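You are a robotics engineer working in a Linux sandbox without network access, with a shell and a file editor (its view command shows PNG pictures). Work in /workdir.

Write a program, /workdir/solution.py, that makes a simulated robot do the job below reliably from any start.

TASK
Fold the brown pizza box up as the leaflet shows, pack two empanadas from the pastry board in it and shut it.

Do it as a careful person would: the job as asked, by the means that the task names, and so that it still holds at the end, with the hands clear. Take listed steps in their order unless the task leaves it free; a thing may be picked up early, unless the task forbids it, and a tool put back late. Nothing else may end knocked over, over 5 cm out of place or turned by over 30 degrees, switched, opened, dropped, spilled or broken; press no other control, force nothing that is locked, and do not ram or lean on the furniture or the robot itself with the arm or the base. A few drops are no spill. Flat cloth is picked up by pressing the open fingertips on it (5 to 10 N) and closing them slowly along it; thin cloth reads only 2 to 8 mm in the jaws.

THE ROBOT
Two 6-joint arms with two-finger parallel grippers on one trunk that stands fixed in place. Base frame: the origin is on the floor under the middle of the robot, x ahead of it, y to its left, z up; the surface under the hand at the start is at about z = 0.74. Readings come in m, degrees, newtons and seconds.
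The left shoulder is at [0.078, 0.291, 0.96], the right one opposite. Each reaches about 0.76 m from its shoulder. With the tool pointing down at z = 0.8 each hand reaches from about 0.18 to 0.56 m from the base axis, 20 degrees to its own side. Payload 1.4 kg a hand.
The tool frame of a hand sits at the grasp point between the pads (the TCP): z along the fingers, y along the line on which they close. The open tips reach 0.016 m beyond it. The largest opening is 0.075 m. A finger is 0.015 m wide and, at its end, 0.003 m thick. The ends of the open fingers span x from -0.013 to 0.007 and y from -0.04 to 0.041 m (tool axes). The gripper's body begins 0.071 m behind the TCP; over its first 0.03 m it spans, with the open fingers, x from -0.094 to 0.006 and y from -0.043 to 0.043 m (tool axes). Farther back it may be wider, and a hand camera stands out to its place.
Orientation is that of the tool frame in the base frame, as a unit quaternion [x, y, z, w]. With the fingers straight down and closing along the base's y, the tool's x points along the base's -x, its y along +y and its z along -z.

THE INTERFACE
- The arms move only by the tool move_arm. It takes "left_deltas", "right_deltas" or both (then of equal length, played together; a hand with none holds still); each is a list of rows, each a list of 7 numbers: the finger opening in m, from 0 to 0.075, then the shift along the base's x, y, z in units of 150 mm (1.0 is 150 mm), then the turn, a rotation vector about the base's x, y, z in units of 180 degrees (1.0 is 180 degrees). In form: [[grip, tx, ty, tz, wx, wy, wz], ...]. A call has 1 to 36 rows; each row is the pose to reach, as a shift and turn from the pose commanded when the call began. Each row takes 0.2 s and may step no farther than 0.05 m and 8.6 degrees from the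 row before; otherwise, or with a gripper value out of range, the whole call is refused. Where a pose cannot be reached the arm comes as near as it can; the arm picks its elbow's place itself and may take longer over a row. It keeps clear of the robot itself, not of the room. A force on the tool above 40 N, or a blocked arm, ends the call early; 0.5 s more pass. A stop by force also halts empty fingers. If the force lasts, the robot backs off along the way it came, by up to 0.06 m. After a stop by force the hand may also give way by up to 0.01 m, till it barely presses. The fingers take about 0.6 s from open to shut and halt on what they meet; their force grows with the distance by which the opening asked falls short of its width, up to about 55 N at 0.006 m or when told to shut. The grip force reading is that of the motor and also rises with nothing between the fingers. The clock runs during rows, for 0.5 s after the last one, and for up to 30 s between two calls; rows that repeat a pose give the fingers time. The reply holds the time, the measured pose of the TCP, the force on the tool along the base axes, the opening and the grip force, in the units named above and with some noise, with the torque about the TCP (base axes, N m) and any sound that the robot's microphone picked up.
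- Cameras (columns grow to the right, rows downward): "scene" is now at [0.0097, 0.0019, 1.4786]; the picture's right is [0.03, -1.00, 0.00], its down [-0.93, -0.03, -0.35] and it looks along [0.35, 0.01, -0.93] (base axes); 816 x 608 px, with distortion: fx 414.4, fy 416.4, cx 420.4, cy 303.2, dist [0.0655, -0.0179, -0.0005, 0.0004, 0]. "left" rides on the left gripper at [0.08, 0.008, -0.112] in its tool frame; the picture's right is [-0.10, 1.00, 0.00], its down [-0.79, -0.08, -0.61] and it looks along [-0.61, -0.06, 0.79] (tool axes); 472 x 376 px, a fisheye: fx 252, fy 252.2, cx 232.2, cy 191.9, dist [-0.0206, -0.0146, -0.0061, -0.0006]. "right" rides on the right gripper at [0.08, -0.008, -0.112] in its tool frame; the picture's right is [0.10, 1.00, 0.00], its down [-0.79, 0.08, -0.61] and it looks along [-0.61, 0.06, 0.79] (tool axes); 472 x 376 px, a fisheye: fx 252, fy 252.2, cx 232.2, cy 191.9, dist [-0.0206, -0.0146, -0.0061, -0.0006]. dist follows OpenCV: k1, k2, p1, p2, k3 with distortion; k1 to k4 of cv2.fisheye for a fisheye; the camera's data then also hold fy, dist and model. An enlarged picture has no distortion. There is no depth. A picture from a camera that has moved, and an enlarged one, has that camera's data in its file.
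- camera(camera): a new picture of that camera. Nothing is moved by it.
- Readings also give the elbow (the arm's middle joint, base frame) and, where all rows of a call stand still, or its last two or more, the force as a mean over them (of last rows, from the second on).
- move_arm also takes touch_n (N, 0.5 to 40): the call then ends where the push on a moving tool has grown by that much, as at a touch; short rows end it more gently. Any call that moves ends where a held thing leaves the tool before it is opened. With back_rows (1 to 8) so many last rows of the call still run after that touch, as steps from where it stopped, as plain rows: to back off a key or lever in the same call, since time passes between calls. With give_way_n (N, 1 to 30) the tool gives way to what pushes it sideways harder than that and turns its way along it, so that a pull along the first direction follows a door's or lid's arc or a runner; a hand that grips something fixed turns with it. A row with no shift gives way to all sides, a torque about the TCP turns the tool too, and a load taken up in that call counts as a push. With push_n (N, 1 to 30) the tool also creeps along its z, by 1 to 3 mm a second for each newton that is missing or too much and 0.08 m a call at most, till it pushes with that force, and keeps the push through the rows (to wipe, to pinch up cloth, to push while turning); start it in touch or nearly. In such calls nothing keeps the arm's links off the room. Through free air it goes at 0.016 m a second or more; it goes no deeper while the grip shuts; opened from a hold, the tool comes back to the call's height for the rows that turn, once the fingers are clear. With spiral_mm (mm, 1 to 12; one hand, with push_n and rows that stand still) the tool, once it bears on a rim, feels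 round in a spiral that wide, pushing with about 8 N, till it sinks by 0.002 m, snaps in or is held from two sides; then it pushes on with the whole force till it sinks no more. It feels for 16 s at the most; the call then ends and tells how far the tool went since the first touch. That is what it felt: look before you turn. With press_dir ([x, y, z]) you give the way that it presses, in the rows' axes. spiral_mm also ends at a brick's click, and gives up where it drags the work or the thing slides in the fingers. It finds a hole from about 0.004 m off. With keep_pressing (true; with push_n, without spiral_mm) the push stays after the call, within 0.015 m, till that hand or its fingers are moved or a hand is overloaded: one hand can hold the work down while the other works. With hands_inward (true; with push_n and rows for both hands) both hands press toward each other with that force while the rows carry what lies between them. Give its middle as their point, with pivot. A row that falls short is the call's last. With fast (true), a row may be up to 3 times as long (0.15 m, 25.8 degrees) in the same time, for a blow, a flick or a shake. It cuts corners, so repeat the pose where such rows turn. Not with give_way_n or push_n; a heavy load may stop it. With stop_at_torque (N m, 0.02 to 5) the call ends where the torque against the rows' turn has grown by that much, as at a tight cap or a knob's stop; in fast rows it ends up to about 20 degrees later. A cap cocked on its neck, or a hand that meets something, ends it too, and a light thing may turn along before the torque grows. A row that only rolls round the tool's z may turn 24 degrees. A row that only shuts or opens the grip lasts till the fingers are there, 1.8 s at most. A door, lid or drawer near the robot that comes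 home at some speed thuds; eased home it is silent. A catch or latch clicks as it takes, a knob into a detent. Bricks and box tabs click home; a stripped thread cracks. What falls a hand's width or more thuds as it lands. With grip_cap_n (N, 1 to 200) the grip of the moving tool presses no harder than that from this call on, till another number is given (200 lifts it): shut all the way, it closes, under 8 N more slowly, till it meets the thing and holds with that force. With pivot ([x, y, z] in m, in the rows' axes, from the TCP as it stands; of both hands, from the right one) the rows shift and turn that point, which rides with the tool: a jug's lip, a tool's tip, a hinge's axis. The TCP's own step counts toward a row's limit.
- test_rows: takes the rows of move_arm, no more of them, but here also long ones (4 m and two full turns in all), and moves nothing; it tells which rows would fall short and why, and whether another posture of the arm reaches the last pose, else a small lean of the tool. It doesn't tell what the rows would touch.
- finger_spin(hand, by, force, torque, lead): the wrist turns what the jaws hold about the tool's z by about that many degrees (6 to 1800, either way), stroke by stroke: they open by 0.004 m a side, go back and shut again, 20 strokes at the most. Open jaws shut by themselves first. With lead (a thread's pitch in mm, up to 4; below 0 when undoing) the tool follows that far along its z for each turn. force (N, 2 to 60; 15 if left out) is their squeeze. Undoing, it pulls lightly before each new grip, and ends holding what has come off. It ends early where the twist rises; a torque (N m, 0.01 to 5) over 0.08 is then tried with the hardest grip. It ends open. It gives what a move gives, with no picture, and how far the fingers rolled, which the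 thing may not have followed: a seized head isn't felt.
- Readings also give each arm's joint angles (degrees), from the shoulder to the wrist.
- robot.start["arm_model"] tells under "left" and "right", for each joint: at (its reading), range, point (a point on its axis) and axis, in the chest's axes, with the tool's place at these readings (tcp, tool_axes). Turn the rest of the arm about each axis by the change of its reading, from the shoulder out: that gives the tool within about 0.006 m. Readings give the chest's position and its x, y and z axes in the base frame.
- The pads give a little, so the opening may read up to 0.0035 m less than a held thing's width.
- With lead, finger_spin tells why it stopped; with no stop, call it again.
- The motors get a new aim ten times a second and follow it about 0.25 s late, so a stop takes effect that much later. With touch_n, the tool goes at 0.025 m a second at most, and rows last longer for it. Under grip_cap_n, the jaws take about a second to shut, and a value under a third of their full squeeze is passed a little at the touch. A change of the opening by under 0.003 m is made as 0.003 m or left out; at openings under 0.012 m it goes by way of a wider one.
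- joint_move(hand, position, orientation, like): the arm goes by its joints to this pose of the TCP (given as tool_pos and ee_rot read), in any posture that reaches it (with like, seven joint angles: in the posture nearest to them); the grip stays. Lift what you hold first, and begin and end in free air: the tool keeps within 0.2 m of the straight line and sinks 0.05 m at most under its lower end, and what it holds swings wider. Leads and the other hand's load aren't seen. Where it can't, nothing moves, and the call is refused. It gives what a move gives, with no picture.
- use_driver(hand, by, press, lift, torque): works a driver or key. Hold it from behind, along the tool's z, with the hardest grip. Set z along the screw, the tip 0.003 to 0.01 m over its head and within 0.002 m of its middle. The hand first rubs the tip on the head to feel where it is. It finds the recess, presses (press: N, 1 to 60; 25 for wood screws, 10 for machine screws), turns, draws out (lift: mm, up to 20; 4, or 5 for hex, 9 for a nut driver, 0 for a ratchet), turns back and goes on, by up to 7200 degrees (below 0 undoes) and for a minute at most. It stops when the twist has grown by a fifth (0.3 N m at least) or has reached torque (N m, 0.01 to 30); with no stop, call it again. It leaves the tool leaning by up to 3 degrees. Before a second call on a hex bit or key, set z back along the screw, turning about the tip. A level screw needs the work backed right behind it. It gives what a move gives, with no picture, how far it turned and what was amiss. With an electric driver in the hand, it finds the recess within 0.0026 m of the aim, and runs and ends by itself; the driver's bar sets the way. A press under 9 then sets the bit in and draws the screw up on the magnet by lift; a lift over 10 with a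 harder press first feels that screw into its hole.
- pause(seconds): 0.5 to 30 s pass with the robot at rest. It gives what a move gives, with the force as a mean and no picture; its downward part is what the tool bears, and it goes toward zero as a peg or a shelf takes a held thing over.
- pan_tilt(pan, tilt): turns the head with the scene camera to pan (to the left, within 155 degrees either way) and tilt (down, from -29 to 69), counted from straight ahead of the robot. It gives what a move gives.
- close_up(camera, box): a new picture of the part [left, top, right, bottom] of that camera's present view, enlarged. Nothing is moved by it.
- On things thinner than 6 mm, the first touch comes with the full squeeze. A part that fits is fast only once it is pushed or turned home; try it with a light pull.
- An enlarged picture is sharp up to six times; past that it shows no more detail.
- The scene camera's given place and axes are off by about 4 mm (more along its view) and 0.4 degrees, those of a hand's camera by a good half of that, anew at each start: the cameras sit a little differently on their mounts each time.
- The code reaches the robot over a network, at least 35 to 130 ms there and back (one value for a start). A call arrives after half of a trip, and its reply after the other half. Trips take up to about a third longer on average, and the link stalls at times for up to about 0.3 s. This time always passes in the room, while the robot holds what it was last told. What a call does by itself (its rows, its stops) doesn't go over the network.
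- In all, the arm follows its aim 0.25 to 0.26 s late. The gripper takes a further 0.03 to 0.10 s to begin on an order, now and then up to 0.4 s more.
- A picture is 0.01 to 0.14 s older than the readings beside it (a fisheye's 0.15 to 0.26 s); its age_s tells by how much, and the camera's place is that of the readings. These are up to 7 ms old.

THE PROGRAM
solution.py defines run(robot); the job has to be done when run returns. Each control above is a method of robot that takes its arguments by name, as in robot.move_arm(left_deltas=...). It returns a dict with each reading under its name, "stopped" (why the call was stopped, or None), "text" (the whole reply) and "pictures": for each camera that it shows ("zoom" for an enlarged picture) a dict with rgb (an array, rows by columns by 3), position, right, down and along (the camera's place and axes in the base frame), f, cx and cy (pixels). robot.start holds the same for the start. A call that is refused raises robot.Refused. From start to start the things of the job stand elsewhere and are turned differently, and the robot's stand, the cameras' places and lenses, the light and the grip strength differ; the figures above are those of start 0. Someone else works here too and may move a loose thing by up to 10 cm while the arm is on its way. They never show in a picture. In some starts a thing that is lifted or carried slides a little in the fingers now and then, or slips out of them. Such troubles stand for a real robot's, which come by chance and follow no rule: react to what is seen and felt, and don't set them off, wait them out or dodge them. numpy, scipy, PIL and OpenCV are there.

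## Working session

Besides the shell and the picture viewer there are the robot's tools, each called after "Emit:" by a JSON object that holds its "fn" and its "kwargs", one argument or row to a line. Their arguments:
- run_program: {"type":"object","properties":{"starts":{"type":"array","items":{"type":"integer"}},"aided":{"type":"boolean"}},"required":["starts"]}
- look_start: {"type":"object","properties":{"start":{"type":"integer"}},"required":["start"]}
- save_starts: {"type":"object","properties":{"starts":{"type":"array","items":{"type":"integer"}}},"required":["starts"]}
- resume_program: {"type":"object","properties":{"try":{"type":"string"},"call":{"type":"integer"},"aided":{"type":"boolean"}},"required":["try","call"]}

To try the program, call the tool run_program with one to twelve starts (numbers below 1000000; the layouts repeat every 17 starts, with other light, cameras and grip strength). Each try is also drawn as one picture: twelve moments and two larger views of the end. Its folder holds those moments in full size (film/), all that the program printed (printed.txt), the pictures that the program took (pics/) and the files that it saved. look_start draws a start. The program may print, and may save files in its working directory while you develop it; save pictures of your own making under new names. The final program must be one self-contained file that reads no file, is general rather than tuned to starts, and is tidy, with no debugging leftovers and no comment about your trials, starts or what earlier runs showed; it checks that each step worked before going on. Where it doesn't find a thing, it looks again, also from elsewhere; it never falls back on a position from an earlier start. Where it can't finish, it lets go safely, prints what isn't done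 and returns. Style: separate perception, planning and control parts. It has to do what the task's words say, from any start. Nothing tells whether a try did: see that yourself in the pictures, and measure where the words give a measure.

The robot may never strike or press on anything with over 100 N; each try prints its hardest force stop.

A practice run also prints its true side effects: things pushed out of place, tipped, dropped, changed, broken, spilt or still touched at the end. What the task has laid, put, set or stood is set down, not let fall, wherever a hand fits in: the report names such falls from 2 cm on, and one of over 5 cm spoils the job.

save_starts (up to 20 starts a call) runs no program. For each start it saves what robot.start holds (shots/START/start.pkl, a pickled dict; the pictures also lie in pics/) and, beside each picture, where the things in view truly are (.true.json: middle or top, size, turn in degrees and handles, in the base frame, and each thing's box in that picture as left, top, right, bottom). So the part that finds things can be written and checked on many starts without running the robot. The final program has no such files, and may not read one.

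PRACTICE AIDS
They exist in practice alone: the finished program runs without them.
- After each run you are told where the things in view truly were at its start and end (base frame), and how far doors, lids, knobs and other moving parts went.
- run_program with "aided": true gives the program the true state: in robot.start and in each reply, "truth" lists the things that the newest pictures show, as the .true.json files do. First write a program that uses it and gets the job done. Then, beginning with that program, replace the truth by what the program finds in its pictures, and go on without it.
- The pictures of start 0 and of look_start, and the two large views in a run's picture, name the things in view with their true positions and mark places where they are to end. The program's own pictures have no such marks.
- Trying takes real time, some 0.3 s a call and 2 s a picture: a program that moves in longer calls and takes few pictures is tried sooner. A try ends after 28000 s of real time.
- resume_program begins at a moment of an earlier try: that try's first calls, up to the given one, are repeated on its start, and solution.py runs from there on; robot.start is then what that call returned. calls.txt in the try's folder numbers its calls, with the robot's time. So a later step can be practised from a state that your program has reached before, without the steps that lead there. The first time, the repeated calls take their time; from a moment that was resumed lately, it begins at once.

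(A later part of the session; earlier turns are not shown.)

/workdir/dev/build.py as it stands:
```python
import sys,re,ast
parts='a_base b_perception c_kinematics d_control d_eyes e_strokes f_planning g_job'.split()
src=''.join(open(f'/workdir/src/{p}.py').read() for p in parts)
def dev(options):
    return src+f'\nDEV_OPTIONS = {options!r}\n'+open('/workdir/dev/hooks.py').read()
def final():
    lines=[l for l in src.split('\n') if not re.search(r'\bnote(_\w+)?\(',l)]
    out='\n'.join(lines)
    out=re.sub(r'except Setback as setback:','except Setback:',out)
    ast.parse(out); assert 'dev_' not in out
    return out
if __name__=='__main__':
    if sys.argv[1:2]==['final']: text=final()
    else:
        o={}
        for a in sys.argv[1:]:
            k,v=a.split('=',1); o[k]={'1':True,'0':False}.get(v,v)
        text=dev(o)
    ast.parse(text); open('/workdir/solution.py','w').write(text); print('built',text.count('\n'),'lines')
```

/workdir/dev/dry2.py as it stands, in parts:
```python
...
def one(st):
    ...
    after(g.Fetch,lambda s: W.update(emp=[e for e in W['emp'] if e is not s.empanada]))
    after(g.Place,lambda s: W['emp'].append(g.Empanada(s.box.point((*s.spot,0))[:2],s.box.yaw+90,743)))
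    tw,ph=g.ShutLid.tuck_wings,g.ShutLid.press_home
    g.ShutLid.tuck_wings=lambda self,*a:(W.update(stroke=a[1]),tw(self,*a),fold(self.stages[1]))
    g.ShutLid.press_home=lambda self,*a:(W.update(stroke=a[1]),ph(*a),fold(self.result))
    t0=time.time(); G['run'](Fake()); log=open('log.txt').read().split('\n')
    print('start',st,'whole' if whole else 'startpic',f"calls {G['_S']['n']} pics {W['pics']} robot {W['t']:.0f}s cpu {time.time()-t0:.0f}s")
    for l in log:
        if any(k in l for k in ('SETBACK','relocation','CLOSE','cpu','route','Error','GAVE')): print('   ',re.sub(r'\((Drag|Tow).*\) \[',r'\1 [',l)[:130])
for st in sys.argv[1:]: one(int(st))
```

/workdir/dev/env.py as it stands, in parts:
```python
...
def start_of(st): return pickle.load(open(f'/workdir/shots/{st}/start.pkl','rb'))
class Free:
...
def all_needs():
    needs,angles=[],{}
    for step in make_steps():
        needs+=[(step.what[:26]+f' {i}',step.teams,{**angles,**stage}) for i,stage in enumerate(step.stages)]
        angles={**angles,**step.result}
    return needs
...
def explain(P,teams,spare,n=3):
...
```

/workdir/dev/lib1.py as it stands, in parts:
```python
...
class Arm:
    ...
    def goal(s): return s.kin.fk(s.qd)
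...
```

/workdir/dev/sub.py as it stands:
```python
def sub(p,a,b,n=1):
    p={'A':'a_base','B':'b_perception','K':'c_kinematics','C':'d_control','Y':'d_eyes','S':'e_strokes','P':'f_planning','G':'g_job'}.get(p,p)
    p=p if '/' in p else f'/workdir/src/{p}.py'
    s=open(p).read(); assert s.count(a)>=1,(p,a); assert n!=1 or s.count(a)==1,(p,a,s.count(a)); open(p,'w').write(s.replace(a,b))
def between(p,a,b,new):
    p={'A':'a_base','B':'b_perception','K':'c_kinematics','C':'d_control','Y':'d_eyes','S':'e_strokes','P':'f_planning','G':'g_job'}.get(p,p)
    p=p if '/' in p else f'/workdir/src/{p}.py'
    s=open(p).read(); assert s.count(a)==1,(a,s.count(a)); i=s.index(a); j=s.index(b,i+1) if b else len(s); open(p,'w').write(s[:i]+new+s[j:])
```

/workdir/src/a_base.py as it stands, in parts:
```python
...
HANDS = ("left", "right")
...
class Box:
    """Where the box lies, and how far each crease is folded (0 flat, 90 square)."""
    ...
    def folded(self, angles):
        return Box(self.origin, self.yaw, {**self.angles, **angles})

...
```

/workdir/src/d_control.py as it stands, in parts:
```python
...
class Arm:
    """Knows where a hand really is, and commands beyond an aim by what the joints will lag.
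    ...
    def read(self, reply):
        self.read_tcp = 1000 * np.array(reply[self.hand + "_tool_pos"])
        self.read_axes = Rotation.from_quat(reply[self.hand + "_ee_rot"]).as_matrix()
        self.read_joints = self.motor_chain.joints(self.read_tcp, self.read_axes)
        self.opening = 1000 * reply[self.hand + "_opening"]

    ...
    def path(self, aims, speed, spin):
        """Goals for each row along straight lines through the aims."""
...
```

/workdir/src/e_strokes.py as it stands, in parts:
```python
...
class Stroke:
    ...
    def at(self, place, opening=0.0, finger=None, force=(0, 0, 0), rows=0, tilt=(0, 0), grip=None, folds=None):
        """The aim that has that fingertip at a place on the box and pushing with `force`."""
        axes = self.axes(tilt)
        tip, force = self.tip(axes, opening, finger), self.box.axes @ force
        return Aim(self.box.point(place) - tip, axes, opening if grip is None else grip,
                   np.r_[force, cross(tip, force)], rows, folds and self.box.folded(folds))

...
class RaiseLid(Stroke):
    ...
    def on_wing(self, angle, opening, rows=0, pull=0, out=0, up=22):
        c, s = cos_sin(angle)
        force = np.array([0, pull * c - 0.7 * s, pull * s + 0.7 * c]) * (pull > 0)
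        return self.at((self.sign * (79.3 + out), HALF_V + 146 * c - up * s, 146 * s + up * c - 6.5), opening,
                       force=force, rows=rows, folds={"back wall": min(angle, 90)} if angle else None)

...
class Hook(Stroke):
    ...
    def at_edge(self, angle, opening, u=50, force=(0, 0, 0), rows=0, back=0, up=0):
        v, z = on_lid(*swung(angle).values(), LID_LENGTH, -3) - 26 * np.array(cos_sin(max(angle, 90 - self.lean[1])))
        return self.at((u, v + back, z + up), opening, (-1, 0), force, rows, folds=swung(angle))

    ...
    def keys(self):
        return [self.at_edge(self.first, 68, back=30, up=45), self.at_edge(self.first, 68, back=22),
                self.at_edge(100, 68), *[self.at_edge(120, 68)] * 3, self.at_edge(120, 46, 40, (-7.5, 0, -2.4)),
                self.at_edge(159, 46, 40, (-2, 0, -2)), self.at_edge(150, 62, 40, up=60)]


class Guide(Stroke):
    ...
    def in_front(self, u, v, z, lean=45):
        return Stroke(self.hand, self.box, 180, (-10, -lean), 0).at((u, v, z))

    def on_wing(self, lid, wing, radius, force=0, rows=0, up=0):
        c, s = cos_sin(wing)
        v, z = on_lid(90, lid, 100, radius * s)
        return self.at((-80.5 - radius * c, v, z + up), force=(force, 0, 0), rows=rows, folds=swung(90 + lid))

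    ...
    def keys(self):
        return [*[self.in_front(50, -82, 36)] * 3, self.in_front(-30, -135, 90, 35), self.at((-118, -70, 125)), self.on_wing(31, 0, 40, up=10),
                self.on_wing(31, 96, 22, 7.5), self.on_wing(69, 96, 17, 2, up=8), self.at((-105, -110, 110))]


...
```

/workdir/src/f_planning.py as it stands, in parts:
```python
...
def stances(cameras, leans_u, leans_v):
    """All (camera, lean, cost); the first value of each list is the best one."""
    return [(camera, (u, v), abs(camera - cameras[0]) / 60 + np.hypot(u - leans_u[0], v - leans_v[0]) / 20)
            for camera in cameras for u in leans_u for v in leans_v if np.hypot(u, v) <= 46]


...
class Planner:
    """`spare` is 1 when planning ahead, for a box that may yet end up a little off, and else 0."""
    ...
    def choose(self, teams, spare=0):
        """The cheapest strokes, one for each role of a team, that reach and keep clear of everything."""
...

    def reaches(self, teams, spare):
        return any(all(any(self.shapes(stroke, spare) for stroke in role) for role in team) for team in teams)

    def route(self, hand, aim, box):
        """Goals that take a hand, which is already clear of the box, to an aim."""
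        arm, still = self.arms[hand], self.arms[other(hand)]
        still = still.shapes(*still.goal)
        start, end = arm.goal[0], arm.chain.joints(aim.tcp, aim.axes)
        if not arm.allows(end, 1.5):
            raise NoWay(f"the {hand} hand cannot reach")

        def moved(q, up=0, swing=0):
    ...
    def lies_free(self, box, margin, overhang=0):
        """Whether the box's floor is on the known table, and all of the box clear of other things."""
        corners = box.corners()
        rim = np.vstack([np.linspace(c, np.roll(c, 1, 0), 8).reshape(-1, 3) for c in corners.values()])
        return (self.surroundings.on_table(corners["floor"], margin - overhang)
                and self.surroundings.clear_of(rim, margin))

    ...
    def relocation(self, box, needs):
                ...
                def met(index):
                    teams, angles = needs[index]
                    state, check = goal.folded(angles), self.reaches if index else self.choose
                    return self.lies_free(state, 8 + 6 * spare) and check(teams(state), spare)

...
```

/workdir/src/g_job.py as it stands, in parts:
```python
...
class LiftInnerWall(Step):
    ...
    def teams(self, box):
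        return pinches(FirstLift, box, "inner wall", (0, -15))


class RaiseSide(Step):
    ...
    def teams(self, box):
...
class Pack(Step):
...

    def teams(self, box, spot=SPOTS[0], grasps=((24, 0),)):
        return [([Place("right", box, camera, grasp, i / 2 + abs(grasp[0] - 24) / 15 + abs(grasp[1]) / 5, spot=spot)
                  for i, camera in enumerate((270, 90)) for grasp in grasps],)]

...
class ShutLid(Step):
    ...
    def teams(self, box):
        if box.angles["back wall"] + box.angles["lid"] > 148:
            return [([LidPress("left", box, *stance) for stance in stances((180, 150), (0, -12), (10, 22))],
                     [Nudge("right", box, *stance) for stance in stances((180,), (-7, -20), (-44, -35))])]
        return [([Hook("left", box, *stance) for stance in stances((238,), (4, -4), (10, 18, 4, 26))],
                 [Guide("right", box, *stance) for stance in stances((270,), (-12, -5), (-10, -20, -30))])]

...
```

```bash
cd /workdir && cat > dev/t11.py <<'E'
exec(open('/workdir/dev/env.py').read())
import string
st=start_of(16); P=Planner({h:Arm(h,st) for h in HANDS}); P.surroundings=Free(); N=dict(zip(string.ascii_lowercase,all_needs()))
for arg in sys.argv[1:]:
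    k,x,y,yaw=arg.split(','); w,t,a=N[k]; print(w,x,y,yaw); explain(P,t(Box((int(x),int(y),740),int(yaw),a)),1)
E
python3 dev/t11.py g,370,120,-5 g,340,60,5 g,400,60,-15 i,400,120,5 i,430,60,20 u,400,60,-5 u,430,120,5 t,400,120,5 | cut -c1-210
```

```text
fold the near front ear in 0 370 120 -5
    role EarFold left 9 of 60
    role Hold right 47 of 60
       best gap (-34, [-10, 16, 2, -6, -20, -33, -30, -34], EarFold(left, 90, [ 0. -8.]), Hold(right, 180, [  0. -10.]))
    role EarFold right 0 of 60
        EarFold(right, 90, [0. 0.]) ['k0:qj5=-33', 'k0:qpj5=-33', 'k1:qj5=-41', 'k1:qpj5=-41', 'k2:qj5=-30', 'k2:qpj5=-30', 'k3:qj5=-25', 'k3:qpj5=-25', 'k4:qj5=-23', 'k4:qpj5=-23', 'k5:qj5=-24', 'k5:qpj5=-23',
        EarFold(right, 110, [0. 0.]) ['k0:qj5=-11', 'k0:qpj5=-11', 'k1:qj5=-19', 'k1:qpj5=-19', 'k2:qj5=-8', 'k2:qpj5=-8', 'k3:qj5=-3', 'k3:qpj5=-3', 'k4:qj5=-1', 'k4:qpj5=-1', 'k5:qj5=-2', 'k5:qpj5=-2', 'k6:qj
        EarFold(right, 90, [6. 0.]) ['k0:qj5=-30', 'k0:qpj5=-30', 'k1:qj5=-39', 'k1:qpj5=-39', 'k2:qj5=-28', 'k2:qpj5=-28', 'k3:qj5=-22', 'k3:qpj5=-22', 'k4:qj5=-20', 'k4:qpj5=-20', 'k5:qj5=-20', 'k5:qpj5=-20',
    role Hold left 23 of 24
fold the near front ear in 0 340 60 5
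    role EarFold left 1 of 60
    role Hold right 46 of 60
       best gap (-43, [-23, 53, 14, -7, -31, -43, -32, -39], EarFold(left, 90, [6. 0.]), Hold(right, 230, [  0. -25.]))
    role EarFold right 0 of 60
        EarFold(right, 90, [0. 0.]) ['k0:qj5=-14', 'k0:qpj5=-14', 'k1:qj5=-24', 'k1:qpj5=-24', 'k1:shelf=7', 'k2:qj5=-10', 'k2:qpj5=-10', 'k3:qj5=-5', 'k3:qpj5=-5', 'k4:qj5=-4', 'k4:qpj5=-4', 'k5:qj5=-7', 'k5:q
        EarFold(right, 110, [0. 0.]) ['k1:qj5=-2', 'k1:qpj5=-2', 'k1:shelf=-11']
        EarFold(right, 90, [6. 0.]) ['k0:qj5=-12', 'k0:qpj5=-12', 'k1:qj5=-22', 'k1:qpj5=-22', 'k2:qj5=-8', 'k2:qpj5=-8', 'k3:qj5=-2', 'k3:qpj5=-3', 'k4:qj5=-1', 'k4:qpj5=-1', 'k5:qj5=-4', 'k5:qpj5=-4', 'k6:qj5
    role Hold left 19 of 24
fold the near front ear in 0 400 60 -15
    role EarFold left 16 of 60
    role Hold right 48 of 60
       best gap (-29, [-2, 17, 2, -9, -26, -27, -29, -23], EarFold(left, 90, [ 0. -8.]), Hold(right, 180, [  0. -10.]))
    role EarFold right 0 of 60
        EarFold(right, 90, [0. 0.]) ['k0:qj5=-38', 'k0:qpj5=-38', 'k1:qj5=-47', 'k1:qpj5=-47', 'k2:qj5=-36', 'k2:qpj5=-36', 'k3:qj5=-29', 'k3:qpj5=-29', 'k4:qj5=-27', 'k4:qpj5=-27', 'k5:qj5=-27', 'k5:qpj5=-27',
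        EarFold(right, 110, [0. 0.]) ['k0:qj5=-16', 'k0:qpj5=-16', 'k1:qj5=-24', 'k1:qpj5=-24', 'k2:qj5=-13', 'k2:qpj5=-13', 'k3:qj5=-7', 'k3:qpj5=-7', 'k4:qj5=-5', 'k4:qpj5=-5', 'k5:qj5=-5', 'k5:qpj5=-5', 'k6:
        EarFold(right, 90, [6. 0.]) ['k0:qj5=-35', 'k0:qpj5=-35', 'k1:qj5=-44', 'k1:qpj5=-44', 'k2:qj5=-33', 'k2:qpj5=-33', 'k3:qj5=-26', 'k3:qpj5=-26', 'k4:qj5=-23', 'k4:qpj5=-23', 'k5:qj5=-24', 'k5:qpj5=-24',
    role Hold left 22 of 24
fold the far front ear in 0 400 120 5
    role EarFold left 0 of 60
        EarFold(left, 90, [0. 0.]) ['k0:qj2=-8', 'k0:qpj2=-8', 'k1:qj2=-8', 'k1:qpj2=-8', 'k1:card far side=-1.3,far front ear=-1.4', 'k2:qj2=-8', 'k2:qpj2=-8', 'k3:qj2=-8', 'k3:qpj2=-8', 'k4:qj2=-8', 'k4:qpj2=
        EarFold(left, 110, [0. 0.]) ['k0:qj2=-8', 'k0:qpj2=-8', 'k1:qj2=-8', 'k1:qpj2=-8', 'k1:card far side=-1.4,far front ear=-1.2', 'k2:qj2=-8', 'k2:qpj2=-8', 'k3:qj2=-8', 'k3:qpj2=-8', 'k3:card far front ea
        EarFold(left, 90, [6. 0.]) ['k0:qj2=-8', 'k0:qpj2=-8', 'k1:qj2=-8', 'k1:qpj2=-8', 'k2:qj3=-9', 'k2:qpj3=-10', 'k3:qj3=-9', 'k3:qpj3=-10', 'k4:qj2=-8', 'k4:qpj2=-8', 'k4:card far front ear=-1.3', 'k7:qj2
    role Hold right 47 of 60
    role EarFold right 0 of 60
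        EarFold(right, 90, [0. 0.]) ['k0:qj2=-8', 'k0:qpj2=-8', 'k1:qj2=-8', 'k1:qpj2=-8', 'k2:qj2=-8', 'k2:qpj2=-8', 'k2:card far front ear=-1.3', 'k3:qj5=4', 'k3:qpj5=4', 'k4:qj5=-1', 'k4:qpj5=-1', 'k5:qj5=-6
        EarFold(right, 110, [0. 0.]) ['k0:qj2=-8', 'k0:qpj2=-8', 'k1:qj2=-8', 'k1:qpj2=-8', 'k2:qj2=-8', 'k2:qpj2=-8']
        EarFold(right, 90, [6. 0.]) ['k0:qj2=-8', 'k0:qpj2=-8', 'k1:qj3=-11', 'k1:qpj3=-11', 'k2:qj2=-8', 'k2:qpj3=-8', 'k4:qj5=2', 'k4:qpj5=2', 'k5:qj5=-4', 'k5:qpj5=-4', 'k6:qj5=-7', 'k6:qpj5=-7', 'k7:qj5=-1'
    role Hold left 23 of 24
fold the far front ear in 0 430 60 20
    role EarFold left 0 of 60
        EarFold(left, 90, [0. 0.]) ['k0:qj2=-8', 'k0:qpj2=-8', 'k1:qj2=-8', 'k1:qpj2=-8', 'k2:qj2=-8', 'k2:qpj2=-8', 'k3:qj2=-8', 'k3:qpj2=-8', 'k4:qj2=-8', 'k4:qpj2=-8', 'k5:qj2=-8', 'k5:qpj2=-8', 'k7:qj2=-8',
        EarFold(left, 110, [0. 0.]) ['k0:qj2=-8', 'k0:qpj2=-8', 'k1:qj2=-8', 'k1:qpj2=-8', 'k2:qj2=-8', 'k2:qpj2=-8', 'k3:qj2=-8', 'k3:qpj2=-8', 'k4:qj2=-8', 'k4:qpj2=-8', 'k5:qj2=-8', 'k5:qpj2=-8', 'k7:qj2=-8'
        EarFold(left, 90, [6. 0.]) ['k0:qj2=-8', 'k0:qpj2=-8', 'k1:qj2=-8', 'k1:qpj2=-8', 'k2:qj2=-8', 'k2:qpj2=-8', 'k3:qj2=-8', 'k3:qpj3=-9', 'k4:qj2=-8', 'k4:qpj2=-8', 'k5:qj2=-8', 'k5:qpj2=-8', 'k6:qj2=-8',
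    role Hold right 30 of 60
    role EarFold right 0 of 60
        EarFold(right, 90, [0. 0.]) ['k0:qj2=-8', 'k0:qpj2=-8', 'k1:qj2=-8', 'k1:qpj2=-8', 'k2:qj2=-8', 'k2:qpj2=-8', 'k3:qj2=-8', 'k3:qpj2=-8', 'k3:card far front ear=-0.3', 'k7:qj2=2', 'k7:qpj2=2']
        EarFold(right, 110, [0. 0.]) ['k0:qj2=-8', 'k0:qpj2=-8', 'k1:qj2=-8', 'k1:qpj2=-8', 'k2:qj2=-8', 'k2:qpj2=-8', 'k3:qj2=-8', 'k3:qpj2=-8', 'k7:qj2=-8', 'k7:qpj2=-8']
        EarFold(right, 90, [6. 0.]) ['k0:qj2=-8', 'k0:qpj2=-8', 'k1:qj3=-10', 'k1:qpj3=-10', 'k2:qj3=-10', 'k2:qpj3=-11', 'k3:qj2=-8', 'k3:qpj2=-8', 'k4:qj2=-8', 'k4:qpj2=-8', 'k7:qj2=-8', 'k7:qpj2=-8']
    role Hold left 23 of 24
shut the lid 0 400 60 -5
    role Hook left 4 of 8
    role Guide right 6 of 6
       best gap (12, [354, 339, 173, 128, 89, 18, 12, 52, 59], Hook(left, 238, [-4. 18.]), Guide(right, 270, [-12. -20.]))
shut the lid 0 430 120 5
    role Hook left 4 of 8
    role Guide right 5 of 6
       best gap (11, [367, 359, 177, 157, 77, 17, 11, 40, 49], Hook(left, 238, [-4. 26.]), Guide(right, 270, [-12. -10.]))
pack two empanadas 0 400 120 5
    role Place right 0 of 2
        Place(right, 270, [ -0. -24.]) ['k0:qj2=3', 'k0:qpj2=3', 'k1:qj2=3', 'k1:qpj2=3']
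        Place(right, 90, [ 0. 24.]) ['k0:qj5=-21', 'k0:qpj5=-21', 'k1:qj5=-21', 'k1:qpj5=-21', 'k2:qj5=-21', 'k2:qpj5=-21']
```

```bash
cd /workdir && python3 - <<'E'
import sys; sys.path.insert(0,'/workdir/dev')
from sub import *
sub('S','''                self.at_edge(159, 46, 40, (-2, 0, -2)), self''','''                self.at_edge(142, 46, 40, (-7, 0, -2)), self.at_edge(159, 46, 40, (-2, 0, -2)), self''')
sub('S','''self.in_front(-30, -135, 90, 35), self.at((-118, -70, 125)), self.on_wing(31, 0, 40, up=10),
                self.on_wing(31, 96, 22, 7.5), self.on_wing(69''','''self.in_front(-30, -135, 90, 35), self.at((-118, -70, 125)),
                self.on_wing(31, 0, 40, up=10), self.on_wing(31, 96, 22, 7.5), self.on_wing(52, 96, 22, 7),
                self.on_wing(69''')
between('P','    def reaches(self','    def route','')
sub('P','''                    state, check = goal.folded(angles), self.reaches if index else self.choose
                    return self.lies_free(state, 8 + 6 * spare) and check(teams(state), spare)''','''                    state = goal.folded(angles)
                    return self.lies_free(state, 8 + 6 * spare) and self.choose(teams(state), spare)''')
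sub('G','stances((238,), (4, -4), (10, 18, 4, 26))','stances((238,), (4, -4, 10), (10, 18, 4, 26))')
sub('G','stances((270,), (-12, -5), (-10, -20, -30))','stances((270,), (-12, -5, -18), (-10, -20, -30))')
sub('G','grasps=((24, 0),)','grasps=((24, 0), (32, 0))')
E
(timeout 560 python3 dev/dry2.py 0 1 2 5 6 7 > /tmp/d1.txt 2>&1 &  timeout 560 python3 dev/dry2.py  9 10 12 14 16 > /tmp/d2.txt 2>&1; wait); cat /tmp/d1.txt /tmp/d2.txt | grep -v "s cpu [0-9.]*$" | sed 's/  */ /g; s/relocation//; s/spare//; s/serves//' | tr -d '\n' | sed 's/start/\nstart/g'
```

```text
start 0 whole calls 661 pics 103 robot 875s cpu 134s 5 6s  Drag [355. 180. 15.]  1  8 of 22 231 331s  Drag [310. 210. 25.]  1  3 of 14 299 437s  Drag [385. 150. 5.]  1  9 of 11 579 774s  Tow [370. 90. 5.]  1  2 of 2
start 1 whole calls 629 pics 93 robot 815s cpu 76s 3 3s  Drag [370. 180. 15.]  1  14 of 22 399 527s  Tow [385. 90. 5.]  1  8 of 8
start 2 whole calls 621 pics 89 robot 802s cpu 56s 5 4s  Drag [415. 90. -5.]  1  9 of 22 273 395s route right -4 18 279 404s route right -13 17 279 404s SETBACK straighten the near side no free way for the right hand
start 5 whole calls 647 pics 98 robot 852s cpu 64s 5 4s  Drag [460. 90. 15.]  1  8 of 22 231 326s  Drag [430. 30. -15.]  0  12 of 14 565 751s  Tow [430. 90. 5.]  1  2 of 2
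start 6 whole calls 673 pics 108 robot 894s cpu 85s 5 5s  Drag [460. 120. 15.]  1  8 of 22 229 327s  Drag [445. 240. -25.]  0  1 of 14 265 391s  Drag [430. 150. 5.]  1  5 of 13 431 592s  Tow [445. 90. -5.]  1  6 of 8 591 793s  Tow [430. 90. 5.]  1  2 of 2
start 7 whole calls 643 pics 98 robot 844s cpu 66s 3 1s  Drag [415. 150. 15.]  1  8 of 22 225 324s  Drag [385. 180. -5.]  1  8 of 14 449 605s  Tow [385. 90. 5.]  1  6 of 6
start 9 whole calls 645 pics 98 robot 857s cpu 80s 5 4s  Drag [415. 210. 5.]  1  8 of 22 229 332s  Drag [370. 180. -5.]  1  6 of 14 563 755s  Tow [370. 120. 5.]  1  2 of 2
start 10 whole calls 677 pics 108 robot 920s cpu 97s 5 6s  Drag [325. 120. 5.]  1  3 of 22 119 173s  Drag [370. 240. -5.]  1  3 of 19 201 289s  Drag [340. 120. 15.]  1  2 of 16 259 380s  Drag [340. 240. -15.]  0  3 of 14 327 501s  Drag [340. 120. -5.]  1  9 of 11 621 854s CLOSE 70 -10 Hook(left, 238, [ 4. 10.])
start 12 
startpic calls 645 pics 98 robot 841s cpu 123s 5 6s  Drag [385. 120. 5.]  1  8 of 22 227 323s  Drag [385. 180. -5.]  1  8 of 14 451 604s  Tow [385. 90. 5.]  1  6 of 6
start 14 
startpic calls 675 pics 108 robot 901s cpu 125s 3 2s  Drag [445. 150. 25.]  1  6 of 22 187 259s  Drag [430. 150. 15.]  1  2 of 16 245 350s  Drag [430. 240. -15.]  1  1 of 14 313 470s  Drag [430. 150. -5.]  1  8 of 11 553 749s  Tow [430. 90. 5.]  1  3 of 3
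start 16 
startpic calls 631 pics 93 robot 817s cpu 53s 5 6s  Drag [355. 180. 15.]  1  14 of 22 401 530s  Tow [385. 90. 5.]  1  8 of 8
```

```bash
cd /workdir && python3 dev/build.py truth=1
```

```text
built 2682 lines
```

Emit:
{"fn": "run_program", "kwargs": {
  "starts": [35,39,41,44,45,50],
  "aided": true
}}

```text
start 35: the program ran to its end; ended at 1084 s after 594 calls; force stops 0; side effects: none; picture: runs/076_start35/film.png
truly, at the start (base frame, m): brown pizza box middle [0.357, 0.154, 0.741], turned 29.0 degrees; empanada middle [0.447, -0.182, 0.769], turned 130.0 degrees; brown pizza box inside top [0.356, 0.156, 0.743], turned 29.0 degrees; empanada middle [0.511, -0.114, 0.769], turned 142.0 degrees; new sieve middle [0.41, -0.46, 0.786], turned -90.0 degrees; ring nut middle [0.31, -0.49, 0.75], turned 180.0 degrees; rusty sieve middle [0.52, -0.38, 0.786], turned -90.0 degrees; brown pizza box left side middle [0.267, 0.104, 0.741], turned to 0.0 degrees (shut 90.0, open 0.0); brown pizza box left back ear middle [0.22, 0.19, 0.741], turned to 0.0 degrees (shut 90.0, open 0.0); brown pizza box back wall middle [0.309, 0.24, 0.741], turned to -0.0 degrees (shut 90.0, open 0.0); brown pizza box front wall middle [0.404, 0.068, 0.741], turned to -0.0 degrees (shut 90.0, open 0.0); brown pizza box left front ear middle [0.315, 0.017, 0.741], turned to -0.0 degrees (shut 90.0, open 0.0); brown pizza box right side middle [0.447, 0.204, 0.741], turned to 0.0 degrees (shut 90.0, open 0.0); brown pizza box wall top middle [0.416, 0.046, 0.741], turned to -0.0 degrees (shut 90.0, open 0.0); brown pizza box right back ear middle [0.4, 0.289, 0.741], turned to 0.0 degrees (shut 90.0, open 0.0); brown pizza box lid middle [0.264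, 0.322, 0.741], turned to -0.0 degrees (shut 90.0, open 0.0)
truly, at the end (base frame, m): brown pizza box middle [0.336, 0.165, 0.742], turned 38.0 degrees; empanada middle [0.447, -0.182, 0.769], turned 130.0 degrees; brown pizza box inside top [0.335, 0.166, 0.743], turned 38.0 degrees; empanada middle [0.511, -0.114, 0.769], turned 142.0 degrees; ring nut middle [0.31, -0.49, 0.75], turned 180.0 degrees; new sieve middle [0.41, -0.46, 0.786], turned -90.0 degrees; brown pizza box right lid wing middle [0.289, 0.375, 0.742], turned to 0.1 degrees (shut 90.0, open 0.0); brown pizza box lid flap middle [0.163, 0.385, 0.742], turned to 0.0 degrees (shut 90.0, open 0.0); brown pizza box lid middle [0.218, 0.315, 0.741], turned to 0.0 degrees (shut 90.0, open 0.0); brown pizza box right back ear middle [0.35, 0.299, 0.76], turned to -15.9 degrees (shut 90.0, open 0.0); brown pizza box back wall middle [0.275, 0.242, 0.742], turned to -0.0 degrees (shut 90.0, open 0.0); brown pizza box left lid wing middle [0.143, 0.26, 0.742], turned to 0.0 degrees (shut 90.0, open 0.0); rusty sieve middle [0.52, -0.38, 0.786], turned -90.0 degrees; brown pizza box right side middle [0.405, 0.219, 0.762], turned to 73.4 degrees (shut 90.0, open 0.0); brown pizza box left back ear middle [0.203, 0.179, 0.762], turned to -32.7 degrees (shut 90.0, open 0.0); brown pizza box left side middle [0.271, 0.114, 0.763], turned to 86.7 degrees (shut 90.0, open 0.0)
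truly, parts that move: brown pizza box left side turns from 90 (shut) to 0 (open) degrees: 0 at the start, 0 to 155.8 on the way, 86.7 at the end; brown pizza box left back ear turns from 90 (shut) to 0 (open) degrees: 0 at the start, -58.9 to 0.1 on the way, -32.7 at the end; brown pizza box back wall turns from 90 (shut) to 0 (open) degrees: -0 at the start, -0 to 0.1 on the way, -0 at the end; brown pizza box front wall turns from 90 (shut) to 0 (open) degrees: -0 at the start, -1.2 to 0.5 on the way, -0 at the end; brown pizza box left front ear turns from 90 (shut) to 0 (open) degrees: -0 at the start, -58.9 to 0.1 on the way, -32.9 at the end; brown pizza box right side turns from 90 (shut) to 0 (open) degrees: 0 at the start, 0 to 148.5 on the way, 73.4 at the end; brown pizza box wall top turns from 90 (shut) to 0 (open) degrees: -0 at the start, -0 to 19.5 on the way, 4.1 at the end; brown pizza box right back ear turns from 90 (shut) to 0 (open) degrees: 0 at the start, -33.7 to 0.1 on the way, -15.9 at the end
Gave up: could not fold the near back ear in. Not done: fold the near back ear in; fold the near front ear in; fold the far back ear in; fold the far front ear in; straighten the far side; straighten the near side; fold the front wall over and click its tabs in; bend the lid's far wing up; bend the lid's near wing up; bend the lid's flap up; crease the back wall; pack two empanadas; shut the lid.

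start 39: the program ran to its end; ended at 480 s after 350 calls; force stops 0; side effects: none; picture: runs/076_start39/film.png
truly, at the start (base frame, m): brown pizza box middle [0.465, 0.065, 0.741], turned -13.0 degrees; empanada middle [0.547, -0.222, 0.769], turned -75.0 degrees; brown pizza box inside top [0.466, 0.067, 0.743], turned -13.0 degrees; empanada middle [0.639, -0.206, 0.769], turned -87.0 degrees; brown pizza box left lid wing middle [0.418, 0.275, 0.741], turned to 0.0 degrees (shut 90.0, open 0.0); brown pizza box lid flap middle [0.529, 0.338, 0.741], turned to 0.0 degrees (shut 90.0, open 0.0); ring nut middle [0.41, -0.49, 0.75], turned 180.0 degrees; brown pizza box lid middle [0.509, 0.252, 0.741], turned to 0.0 degrees (shut 90.0, open 0.0); brown pizza box left back ear middle [0.387, 0.184, 0.741], turned to 0.0 degrees (shut 90.0, open 0.0); new sieve middle [0.51, -0.46, 0.786], turned -90.0 degrees; brown pizza box back wall middle [0.488, 0.161, 0.741], turned to -0.0 degrees (shut 90.0, open 0.0); brown pizza box right lid wing middle [0.6, 0.233, 0.741], turned to 0.0 degrees (shut 90.0, open 0.0); brown pizza box left side middle [0.365, 0.089, 0.741], turned to 0.0 degrees (shut 90.0, open 0.0)
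truly, at the end (base frame, m): brown pizza box middle [0.465, 0.093, 0.742], turned 8.0 degrees; empanada middle [0.547, -0.222, 0.769], turned -75.0 degrees; brown pizza box inside top [0.465, 0.095, 0.743], turned 8.0 degrees; empanada middle [0.639, -0.206, 0.769], turned -87.0 degrees; ring nut middle [0.41, -0.49, 0.75], turned 180.0 degrees; brown pizza box lid flap middle [0.426, 0.37, 0.742], turned to 0.0 degrees (shut 90.0, open 0.0); brown pizza box left lid wing middle [0.346, 0.272, 0.742], turned to 0.0 degrees (shut 90.0, open 0.0); new sieve middle [0.51, -0.46, 0.786], turned -90.0 degrees; brown pizza box lid middle [0.438, 0.282, 0.742], turned to -0.0 degrees (shut 90.0, open 0.0); brown pizza box left back ear middle [0.349, 0.176, 0.742], turned to 0.0 degrees (shut 90.0, open 0.0); brown pizza box right lid wing middle [0.53, 0.298, 0.742], turned to 0.0 degrees (shut 90.0, open 0.0); brown pizza box back wall middle [0.451, 0.19, 0.742], turned to 0.0 degrees (shut 90.0, open 0.0); rusty sieve middle [0.62, -0.38, 0.786], turned -90.0 degrees; brown pizza box right back ear middle [0.538, 0.202, 0.762], turned to -1.1 degrees (shut 90.0, open 0.0); brown pizza box left side middle [0.363, 0.079, 0.742], turned to 0.0 degrees (shut 90.0, open 0.0)
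truly, parts that move: brown pizza box left lid wing turns from 90 (shut) to 0 (open) degrees: 0 at the start, 0 to 0 on the way, 0 at the end; brown pizza box lid flap turns from 90 (shut) to 0 (open) degrees: 0 at the start, 0 to 0 on the way, 0 at the end; brown pizza box lid turns from 90 (shut) to 0 (open) degrees: 0 at the start, 0 to 0.1 on the way, -0 at the end; brown pizza box left back ear turns from 90 (shut) to 0 (open) degrees: 0 at the start, 0 to 0 on the way, 0 at the end; brown pizza box back wall turns from 90 (shut) to 0 (open) degrees: -0 at the start, -0 to 0.1 on the way, 0 at the end; brown pizza box right lid wing turns from 90 (shut) to 0 (open) degrees: 0 at the start, 0 to 0 on the way, 0 at the end; brown pizza box left side turns from 90 (shut) to 0 (open) degrees: 0 at the start, 0 to 0 on the way, 0 at the end; brown pizza box right back ear turns from 90 (shut) to 0 (open) degrees: 0 at the start, -3.3 to 0 on the way, -1.1 at the end
Gave up: could not raise the far side. Not done: raise the far side; raise the near side; fold the near back ear in; fold the near front ear in; fold the far back ear in; fold the far front ear in; straighten the far side; straighten the near side; fold the front wall over and click its tabs in; bend the lid's far wing up; bend the lid's near wing up; bend the lid's flap up; crease the back wall; pack two empanadas; shut the lid.

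start 41: the program ran to its end; ended at 1539 s after 1146 calls; force stops 0; side effects: none; picture: runs/076_start41/film.png
truly, at the start (base frame, m): brown pizza box middle [0.488, 0.172, 0.741], turned 32.0 degrees; empanada middle [0.46, -0.153, 0.769], turned 113.0 degrees; brown pizza box inside top [0.488, 0.173, 0.743], turned 32.0 degrees; empanada middle [0.371, -0.18, 0.769], turned 101.0 degrees; ring nut middle [0.36, -0.54, 0.75], turned 180.0 degrees; brown pizza box left back ear middle [0.35, 0.201, 0.741], turned to 0.0 degrees (shut 90.0, open 0.0); new sieve middle [0.46, -0.51, 0.786], turned -90.0 degrees; brown pizza box left lid wing middle [0.307, 0.288, 0.741], turned to 0.0 degrees (shut 90.0, open 0.0); brown pizza box left side middle [0.401, 0.117, 0.741], turned to 0.0 degrees (shut 90.0, open 0.0); brown pizza box back wall middle [0.437, 0.255, 0.741], turned to -0.0 degrees (shut 90.0, open 0.0); brown pizza box lid middle [0.388, 0.334, 0.741], turned to 0.0 degrees (shut 90.0, open 0.0); brown pizza box left front ear middle [0.453, 0.032, 0.741], turned to -0.0 degrees (shut 90.0, open 0.0); rusty sieve middle [0.57, -0.43, 0.786], turned -90.0 degrees; brown pizza box lid flap middle [0.342, 0.41, 0.741], turned to 0.0 degrees (shut 90.0, open 0.0); brown pizza box front wall middle [0.54, 0.088, 0.741], turned to -0.0 degrees (shut 90.0, open 0.0); brown pizza box right back ear middle [0.525, 0.309, 0.741], turned to 0.0 degrees (shut 90.0, open 0.0)
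truly, at the end (base frame, m): brown pizza box middle [0.486, 0.015, 0.741], turned 7.0 degrees; empanada middle [0.516, 0.027, 0.758], turned -87.0 degrees; brown pizza box inside top [0.486, 0.017, 0.743], turned 7.0 degrees; empanada middle [0.448, 0.008, 0.758], turned -96.0 degrees; ring nut middle [0.36, -0.54, 0.75], turned 180.0 degrees; new sieve middle [0.46, -0.51, 0.786], turned -90.0 degrees; rusty sieve middle [0.57, -0.43, 0.786], turned -90.0 degrees; pastry board middle [0.416, -0.167, 0.747], turned 108.0 degrees
truly, parts that move: brown pizza box left back ear turns from 90 (shut) to 0 (open) degrees: 0 at the start, -33.9 to 172 on the way, 89.3 at the end; brown pizza box left lid wing turns from 90 (shut) to 0 (open) degrees: 0 at the start, 0 to 103.7 on the way, 86.4 at the end; brown pizza box left side turns from 90 (shut) to 0 (open) degrees: 0 at the start, 0 to 148.6 on the way, 89.1 at the end; brown pizza box back wall turns from 90 (shut) to 0 (open) degrees: -0 at the start, -0.5 to 90.6 on the way, 82.1 at the end; brown pizza box lid turns from 90 (shut) to 0 (open) degrees: 0 at the start, -0.3 to 73.9 on the way, 61.9 at the end; brown pizza box left front ear turns from 90 (shut) to 0 (open) degrees: -0 at the start, -34 to 172 on the way, 89.5 at the end; brown pizza box lid flap turns from 90 (shut) to 0 (open) degrees: 0 at the start, 0 to 170.2 on the way, 89.9 at the end; brown pizza box front wall turns from 90 (shut) to 0 (open) degrees: -0 at the start, -0.3 to 91 on the way, 89.3 at the end
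Gave up: could not shut the lid. Not done: shut the lid.

start 44: the program ran to its end; ended at 223 s after 182 calls; force stops 0; side effects: none; picture: runs/076_start44/film.png
truly, at the start (base frame, m): brown pizza box middle [0.322, 0.086, 0.741], turned 1.0 degrees; empanada middle [0.257, -0.207, 0.769], turned 95.0 degrees; brown pizza box inside top [0.322, 0.087, 0.743], turned 1.0 degrees; empanada middle [0.348, -0.188, 0.769], turned 107.0 degrees; pastry board middle [0.302, -0.197, 0.747], turned 102.0 degrees; brown pizza box back wall middle [0.32, 0.184, 0.741], turned to -0.0 degrees (shut 90.0, open 0.0); brown pizza box right back ear middle [0.423, 0.186, 0.741], turned to 0.0 degrees (shut 90.0, open 0.0); brown pizza box right side middle [0.425, 0.088, 0.741], turned to 0.0 degrees (shut 90.0, open 0.0); rusty sieve middle [0.42, -0.33, 0.786], turned -90.0 degrees; brown pizza box inner wall middle [0.326, -0.062, 0.741], turned to 0.0 degrees (shut 90.0, open 0.0); brown pizza box lid middle [0.317, 0.277, 0.741], turned to 0.0 degrees (shut 90.0, open 0.0); brown pizza box right lid wing middle [0.411, 0.282, 0.741], turned to 0.0 degrees (shut 90.0, open 0.0); brown pizza box wall top middle [0.325, -0.037, 0.741], turned to -0.0 degrees (shut 90.0, open 0.0); brown pizza box left back ear middle [0.217, 0.181, 0.741], turned to 0.0 degrees (shut 90.0, open 0.0); leaflet middle [0.593, 0.151, 0.873], turned -93.0 degrees; brown pizza box left side middle [0.219, 0.083, 0.741], turned to 0.0 degrees (shut 90.0, open 0.0)
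truly, at the end (base frame, m): brown pizza box middle [0.328, 0.17, 0.742], turned 5.0 degrees; empanada middle [0.257, -0.207, 0.769], turned 95.0 degrees; brown pizza box inside top [0.328, 0.171, 0.743], turned 5.0 degrees; empanada middle [0.348, -0.188, 0.769], turned 107.0 degrees; brown pizza box inner wall middle [0.342, 0.023, 0.742], turned to -0.2 degrees (shut 90.0, open 0.0); brown pizza box wall top middle [0.34, 0.047, 0.742], turned to 0.6 degrees (shut 90.0, open 0.0); brown pizza box front wall middle [0.338, 0.072, 0.742], turned to -0.0 degrees (shut 90.0, open 0.0); brown pizza box right front ear middle [0.44, 0.079, 0.742], turned to 0.1 degrees (shut 90.0, open 0.0); brown pizza box left front ear middle [0.235, 0.06, 0.742], turned to 0.0 degrees (shut 90.0, open 0.0); new sieve middle [0.31, -0.41, 0.786], turned -90.0 degrees; brown pizza box right side middle [0.431, 0.179, 0.742], turned to 0.0 degrees (shut 90.0, open 0.0); brown pizza box left side middle [0.226, 0.16, 0.742], turned to 0.0 degrees (shut 90.0, open 0.0); ring nut middle [0.21, -0.44, 0.75], turned 180.0 degrees; pastry board middle [0.302, -0.197, 0.747], turned 102.0 degrees; brown pizza box back wall middle [0.319, 0.267, 0.742], turned to -0.0 degrees (shut 90.0, open 0.0); leaflet middle [0.593, 0.151, 0.873], turned -93.0 degrees
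truly, parts that move: brown pizza box back wall turns from 90 (shut) to 0 (open) degrees: -0 at the start, -0 to -0 on the way, -0 at the end; brown pizza box right back ear turns from 90 (shut) to 0 (open) degrees: 0 at the start, 0 to 0 on the way, 0 at the end; brown pizza box right side turns from 90 (shut) to 0 (open) degrees: 0 at the start, 0 to 0.1 on the way, 0 at the end; brown pizza box inner wall turns from 90 (shut) to 0 (open) degrees: 0 at the start, -0.4 to 0.7 on the way, -0.2 at the end; brown pizza box lid turns from 90 (shut) to 0 (open) degrees: 0 at the start, 0 to 0 on the way, 0 at the end; brown pizza box right lid wing turns from 90 (shut) to 0 (open) degrees: 0 at the start, 0 to 0.1 on the way, 0.1 at the end; brown pizza box wall top turns from 90 (shut) to 0 (open) degrees: -0 at the start, -0 to 1.2 on the way, 0.6 at the end; brown pizza box left back ear turns from 90 (shut) to 0 (open) degrees: 0 at the start, 0 to 0 on the way, 0 at the end
Gave up: could not lift the inner wall's edge off the table. Not done: lift the inner wall's edge off the table; raise the far side; raise the near side; fold the near back ear in; fold the near front ear in; fold the far back ear in; fold the far front ear in; straighten the far side; straighten the near side; fold the front wall over and click its tabs in; bend the lid's far wing up; bend the lid's near wing up; bend the lid's flap up; crease the back wall; pack two empanadas; shut the lid.

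start 45: the program ran to its end; ended at 1149 s after 950 calls; force stops 1, the hardest at 40 N; side effects: none; picture: runs/076_start45/film.png
truly, at the start (base frame, m): brown pizza box middle [0.399, 0.126, 0.741], turned 29.0 degrees; empanada middle [0.435, -0.274, 0.769], turned 57.0 degrees; brown pizza box inside top [0.399, 0.128, 0.743], turned 29.0 degrees; empanada middle [0.362, -0.216, 0.769], turned 45.0 degrees; brown pizza box back wall middle [0.351, 0.212, 0.741], turned to -0.0 degrees (shut 90.0, open 0.0); pastry board middle [0.398, -0.245, 0.747], turned 52.0 degrees; brown pizza box left back ear middle [0.262, 0.161, 0.741], turned to 0.0 degrees (shut 90.0, open 0.0); brown pizza box left side middle [0.31, 0.076, 0.741], turned to 0.0 degrees (shut 90.0, open 0.0); brown pizza box right back ear middle [0.441, 0.262, 0.741], turned to 0.0 degrees (shut 90.0, open 0.0); brown pizza box lid middle [0.305, 0.293, 0.741], turned to -0.0 degrees (shut 90.0, open 0.0); brown pizza box right side middle [0.489, 0.177, 0.741], turned to 0.0 degrees (shut 90.0, open 0.0); brown pizza box left lid wing middle [0.223, 0.249, 0.741], turned to 0.0 degrees (shut 90.0, open 0.0); brown pizza box front wall middle [0.448, 0.041, 0.741], turned to -0.0 degrees (shut 90.0, open 0.0); brown pizza box right lid wing middle [0.385, 0.341, 0.741], turned to 0.0 degrees (shut 90.0, open 0.0); brown pizza box left front ear middle [0.359, -0.012, 0.741], turned to -0.0 degrees (shut 90.0, open 0.0); brown pizza box wall top middle [0.46, 0.019, 0.741], turned to -0.0 degrees (shut 90.0, open 0.0)
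truly, at the end (base frame, m): brown pizza box middle [0.39, 0.087, 0.742], turned 7.0 degrees; empanada middle [0.435, -0.274, 0.769], turned 57.0 degrees; brown pizza box inside top [0.389, 0.089, 0.743], turned 7.0 degrees; empanada middle [0.362, -0.216, 0.769], turned 45.0 degrees; ring nut middle [0.31, -0.54, 0.75], turned 180.0 degrees; new sieve middle [0.41, -0.51, 0.786], turned -90.0 degrees; brown pizza box lid flap middle [0.357, 0.365, 0.741], turned to 0.0 degrees (shut 90.0, open 0.0); brown pizza box left lid wing middle [0.274, 0.269, 0.742], turned to 0.0 degrees (shut 90.0, open 0.0); brown pizza box lid middle [0.367, 0.277, 0.741], turned to -0.0 degrees (shut 90.0, open 0.0); rusty sieve middle [0.52, -0.43, 0.786], turned -90.0 degrees; brown pizza box right lid wing middle [0.459, 0.291, 0.742], turned to 0.0 degrees (shut 90.0, open 0.0); pastry board middle [0.398, -0.245, 0.747], turned 52.0 degrees; brown pizza box left back ear middle [0.323, 0.154, 0.764], turned to 87.4 degrees (shut 90.0, open 0.0); brown pizza box back wall middle [0.378, 0.185, 0.742], turned to -0.0 degrees (shut 90.0, open 0.0); brown pizza box right back ear middle [0.439, 0.17, 0.765], turned to 82.3 degrees (shut 90.0, open 0.0); brown pizza box left side middle [0.308, 0.078, 0.763], turned to 87.9 degrees (shut 90.0, open 0.0)
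truly, parts that move: brown pizza box back wall turns from 90 (shut) to 0 (open) degrees: -0 at the start, -0.2 to 0.1 on the way, -0 at the end; brown pizza box left back ear turns from 90 (shut) to 0 (open) degrees: 0 at the start, -49.6 to 169.9 on the way, 87.4 at the end; brown pizza box left side turns from 90 (shut) to 0 (open) degrees: 0 at the start, 0 to 152.9 on the way, 87.9 at the end; brown pizza box right back ear turns from 90 (shut) to 0 (open) degrees: 0 at the start, -28.9 to 159 on the way, 82.3 at the end; brown pizza box lid turns from 90 (shut) to 0 (open) degrees: -0 at the start, -0.1 to 0.1 on the way, -0 at the end; brown pizza box right side turns from 90 (shut) to 0 (open) degrees: 0 at the start, 0 to 147.2 on the way, 85.5 at the end; brown pizza box left lid wing turns from 90 (shut) to 0 (open) degrees: 0 at the start, 0 to 0.1 on the way, 0 at the end; brown pizza box front wall turns from 90 (shut) to 0 (open) degrees: -0 at the start, -0.2 to 90.6 on the way, 12.6 at the end
Gave up: could not fold the front wall over and click its tabs in. Not done: fold the front wall over and click its tabs in; bend the lid's far wing up; bend the lid's near wing up; bend the lid's flap up; crease the back wall; pack two empanadas; shut the lid.

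start 50: the program ran to its end; ended at 1084 s after 866 calls; force stops 0; side effects: none; picture: runs/076_start50/film.png
truly, at the start (base frame, m): brown pizza box middle [0.387, 0.152, 0.741], turned -6.0 degrees; empanada middle [0.333, -0.188, 0.769], turned 117.0 degrees; brown pizza box inside top [0.387, 0.153, 0.743], turned -6.0 degrees; empanada middle [0.41, -0.136, 0.769], turned 129.0 degrees; pastry board middle [0.372, -0.162, 0.747], turned 124.0 degrees; rusty sieve middle [0.47, -0.38, 0.786], turned -90.0 degrees; brown pizza box left side middle [0.285, 0.163, 0.741], turned to 0.0 degrees (shut 90.0, open 0.0); brown pizza box left front ear middle [0.274, 0.063, 0.741], turned to -0.0 degrees (shut 90.0, open 0.0); brown pizza box left back ear middle [0.295, 0.26, 0.741], turned to 0.0 degrees (shut 90.0, open 0.0); brown pizza box front wall middle [0.377, 0.054, 0.741], turned to -0.0 degrees (shut 90.0, open 0.0); brown pizza box back wall middle [0.398, 0.249, 0.741], turned to -0.0 degrees (shut 90.0, open 0.0); brown pizza box inner wall middle [0.372, 0.005, 0.741], turned to 0.0 degrees (shut 90.0, open 0.0); brown pizza box wall top middle [0.374, 0.029, 0.741], turned to -0.0 degrees (shut 90.0, open 0.0); new sieve middle [0.36, -0.46, 0.786], turned -90.0 degrees; brown pizza box right side middle [0.49, 0.141, 0.741], turned to 0.0 degrees (shut 90.0, open 0.0); brown pizza box left lid wing middle [0.315, 0.354, 0.741], turned to 0.0 degrees (shut 90.0, open 0.0)
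truly, at the end (base frame, m): brown pizza box middle [0.371, 0.19, 0.742], turned 5.0 degrees; empanada middle [0.333, -0.188, 0.769], turned 117.0 degrees; brown pizza box inside top [0.371, 0.192, 0.743], turned 5.0 degrees; empanada middle [0.41, -0.136, 0.769], turned 129.0 degrees; new sieve middle [0.36, -0.46, 0.786], turned -90.0 degrees; ring nut middle [0.26, -0.49, 0.75], turned 180.0 degrees; brown pizza box left lid wing middle [0.261, 0.375, 0.742], turned to 0.0 degrees (shut 90.0, open 0.0); brown pizza box lid flap middle [0.346, 0.469, 0.741], turned to 0.0 degrees (shut 90.0, open 0.0); brown pizza box lid middle [0.354, 0.381, 0.741], turned to 0.0 degrees (shut 90.0, open 0.0); rusty sieve middle [0.47, -0.38, 0.786], turned -90.0 degrees; brown pizza box left back ear middle [0.307, 0.259, 0.763], turned to 86.5 degrees (shut 90.0, open 0.0); brown pizza box back wall middle [0.362, 0.288, 0.742], turned to -0.0 degrees (shut 90.0, open 0.0); brown pizza box right lid wing middle [0.447, 0.392, 0.742], turned to 0.0 degrees (shut 90.0, open 0.0); brown pizza box right back ear middle [0.424, 0.269, 0.766], turned to 87.6 degrees (shut 90.0, open 0.0); brown pizza box left side middle [0.289, 0.183, 0.763], turned to 89.2 degrees (shut 90.0, open 0.0); pastry board middle [0.372, -0.162, 0.747], turned 124.0 degrees
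truly, parts that move: brown pizza box left side turns from 90 (shut) to 0 (open) degrees: 0 at the start, 0 to 159.7 on the way, 89.2 at the end; brown pizza box left front ear turns from 90 (shut) to 0 (open) degrees: -0 at the start, -73.4 to 157 on the way, 75.9 at the end; brown pizza box left back ear turns from 90 (shut) to 0 (open) degrees: 0 at the start, -73.4 to 167.6 on the way, 86.5 at the end; brown pizza box front wall turns from 90 (shut) to 0 (open) degrees: -0 at the start, -0.1 to 90.9 on the way, 12.9 at the end; brown pizza box back wall turns from 90 (shut) to 0 (open) degrees: -0 at the start, -0.1 to 0.1 on the way, -0 at the end; brown pizza box inner wall turns from 90 (shut) to 0 (open) degrees: 0 at the start, 0 to 108.7 on the way, 50.3 at the end; brown pizza box wall top turns from 90 (shut) to 0 (open) degrees: -0 at the start, -0 to 98.1 on the way, 43 at the end; brown pizza box right side turns from 90 (shut) to 0 (open) degrees: 0 at the start, 0 to 144.8 on the way, 81.7 at the end
Gave up: could not fold the front wall over and click its tabs in. Not done: fold the front wall over and click its tabs in; bend the lid's far wing up; bend the lid's near wing up; bend the lid's flap up; crease the back wall; pack two empanadas; shut the lid.
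```

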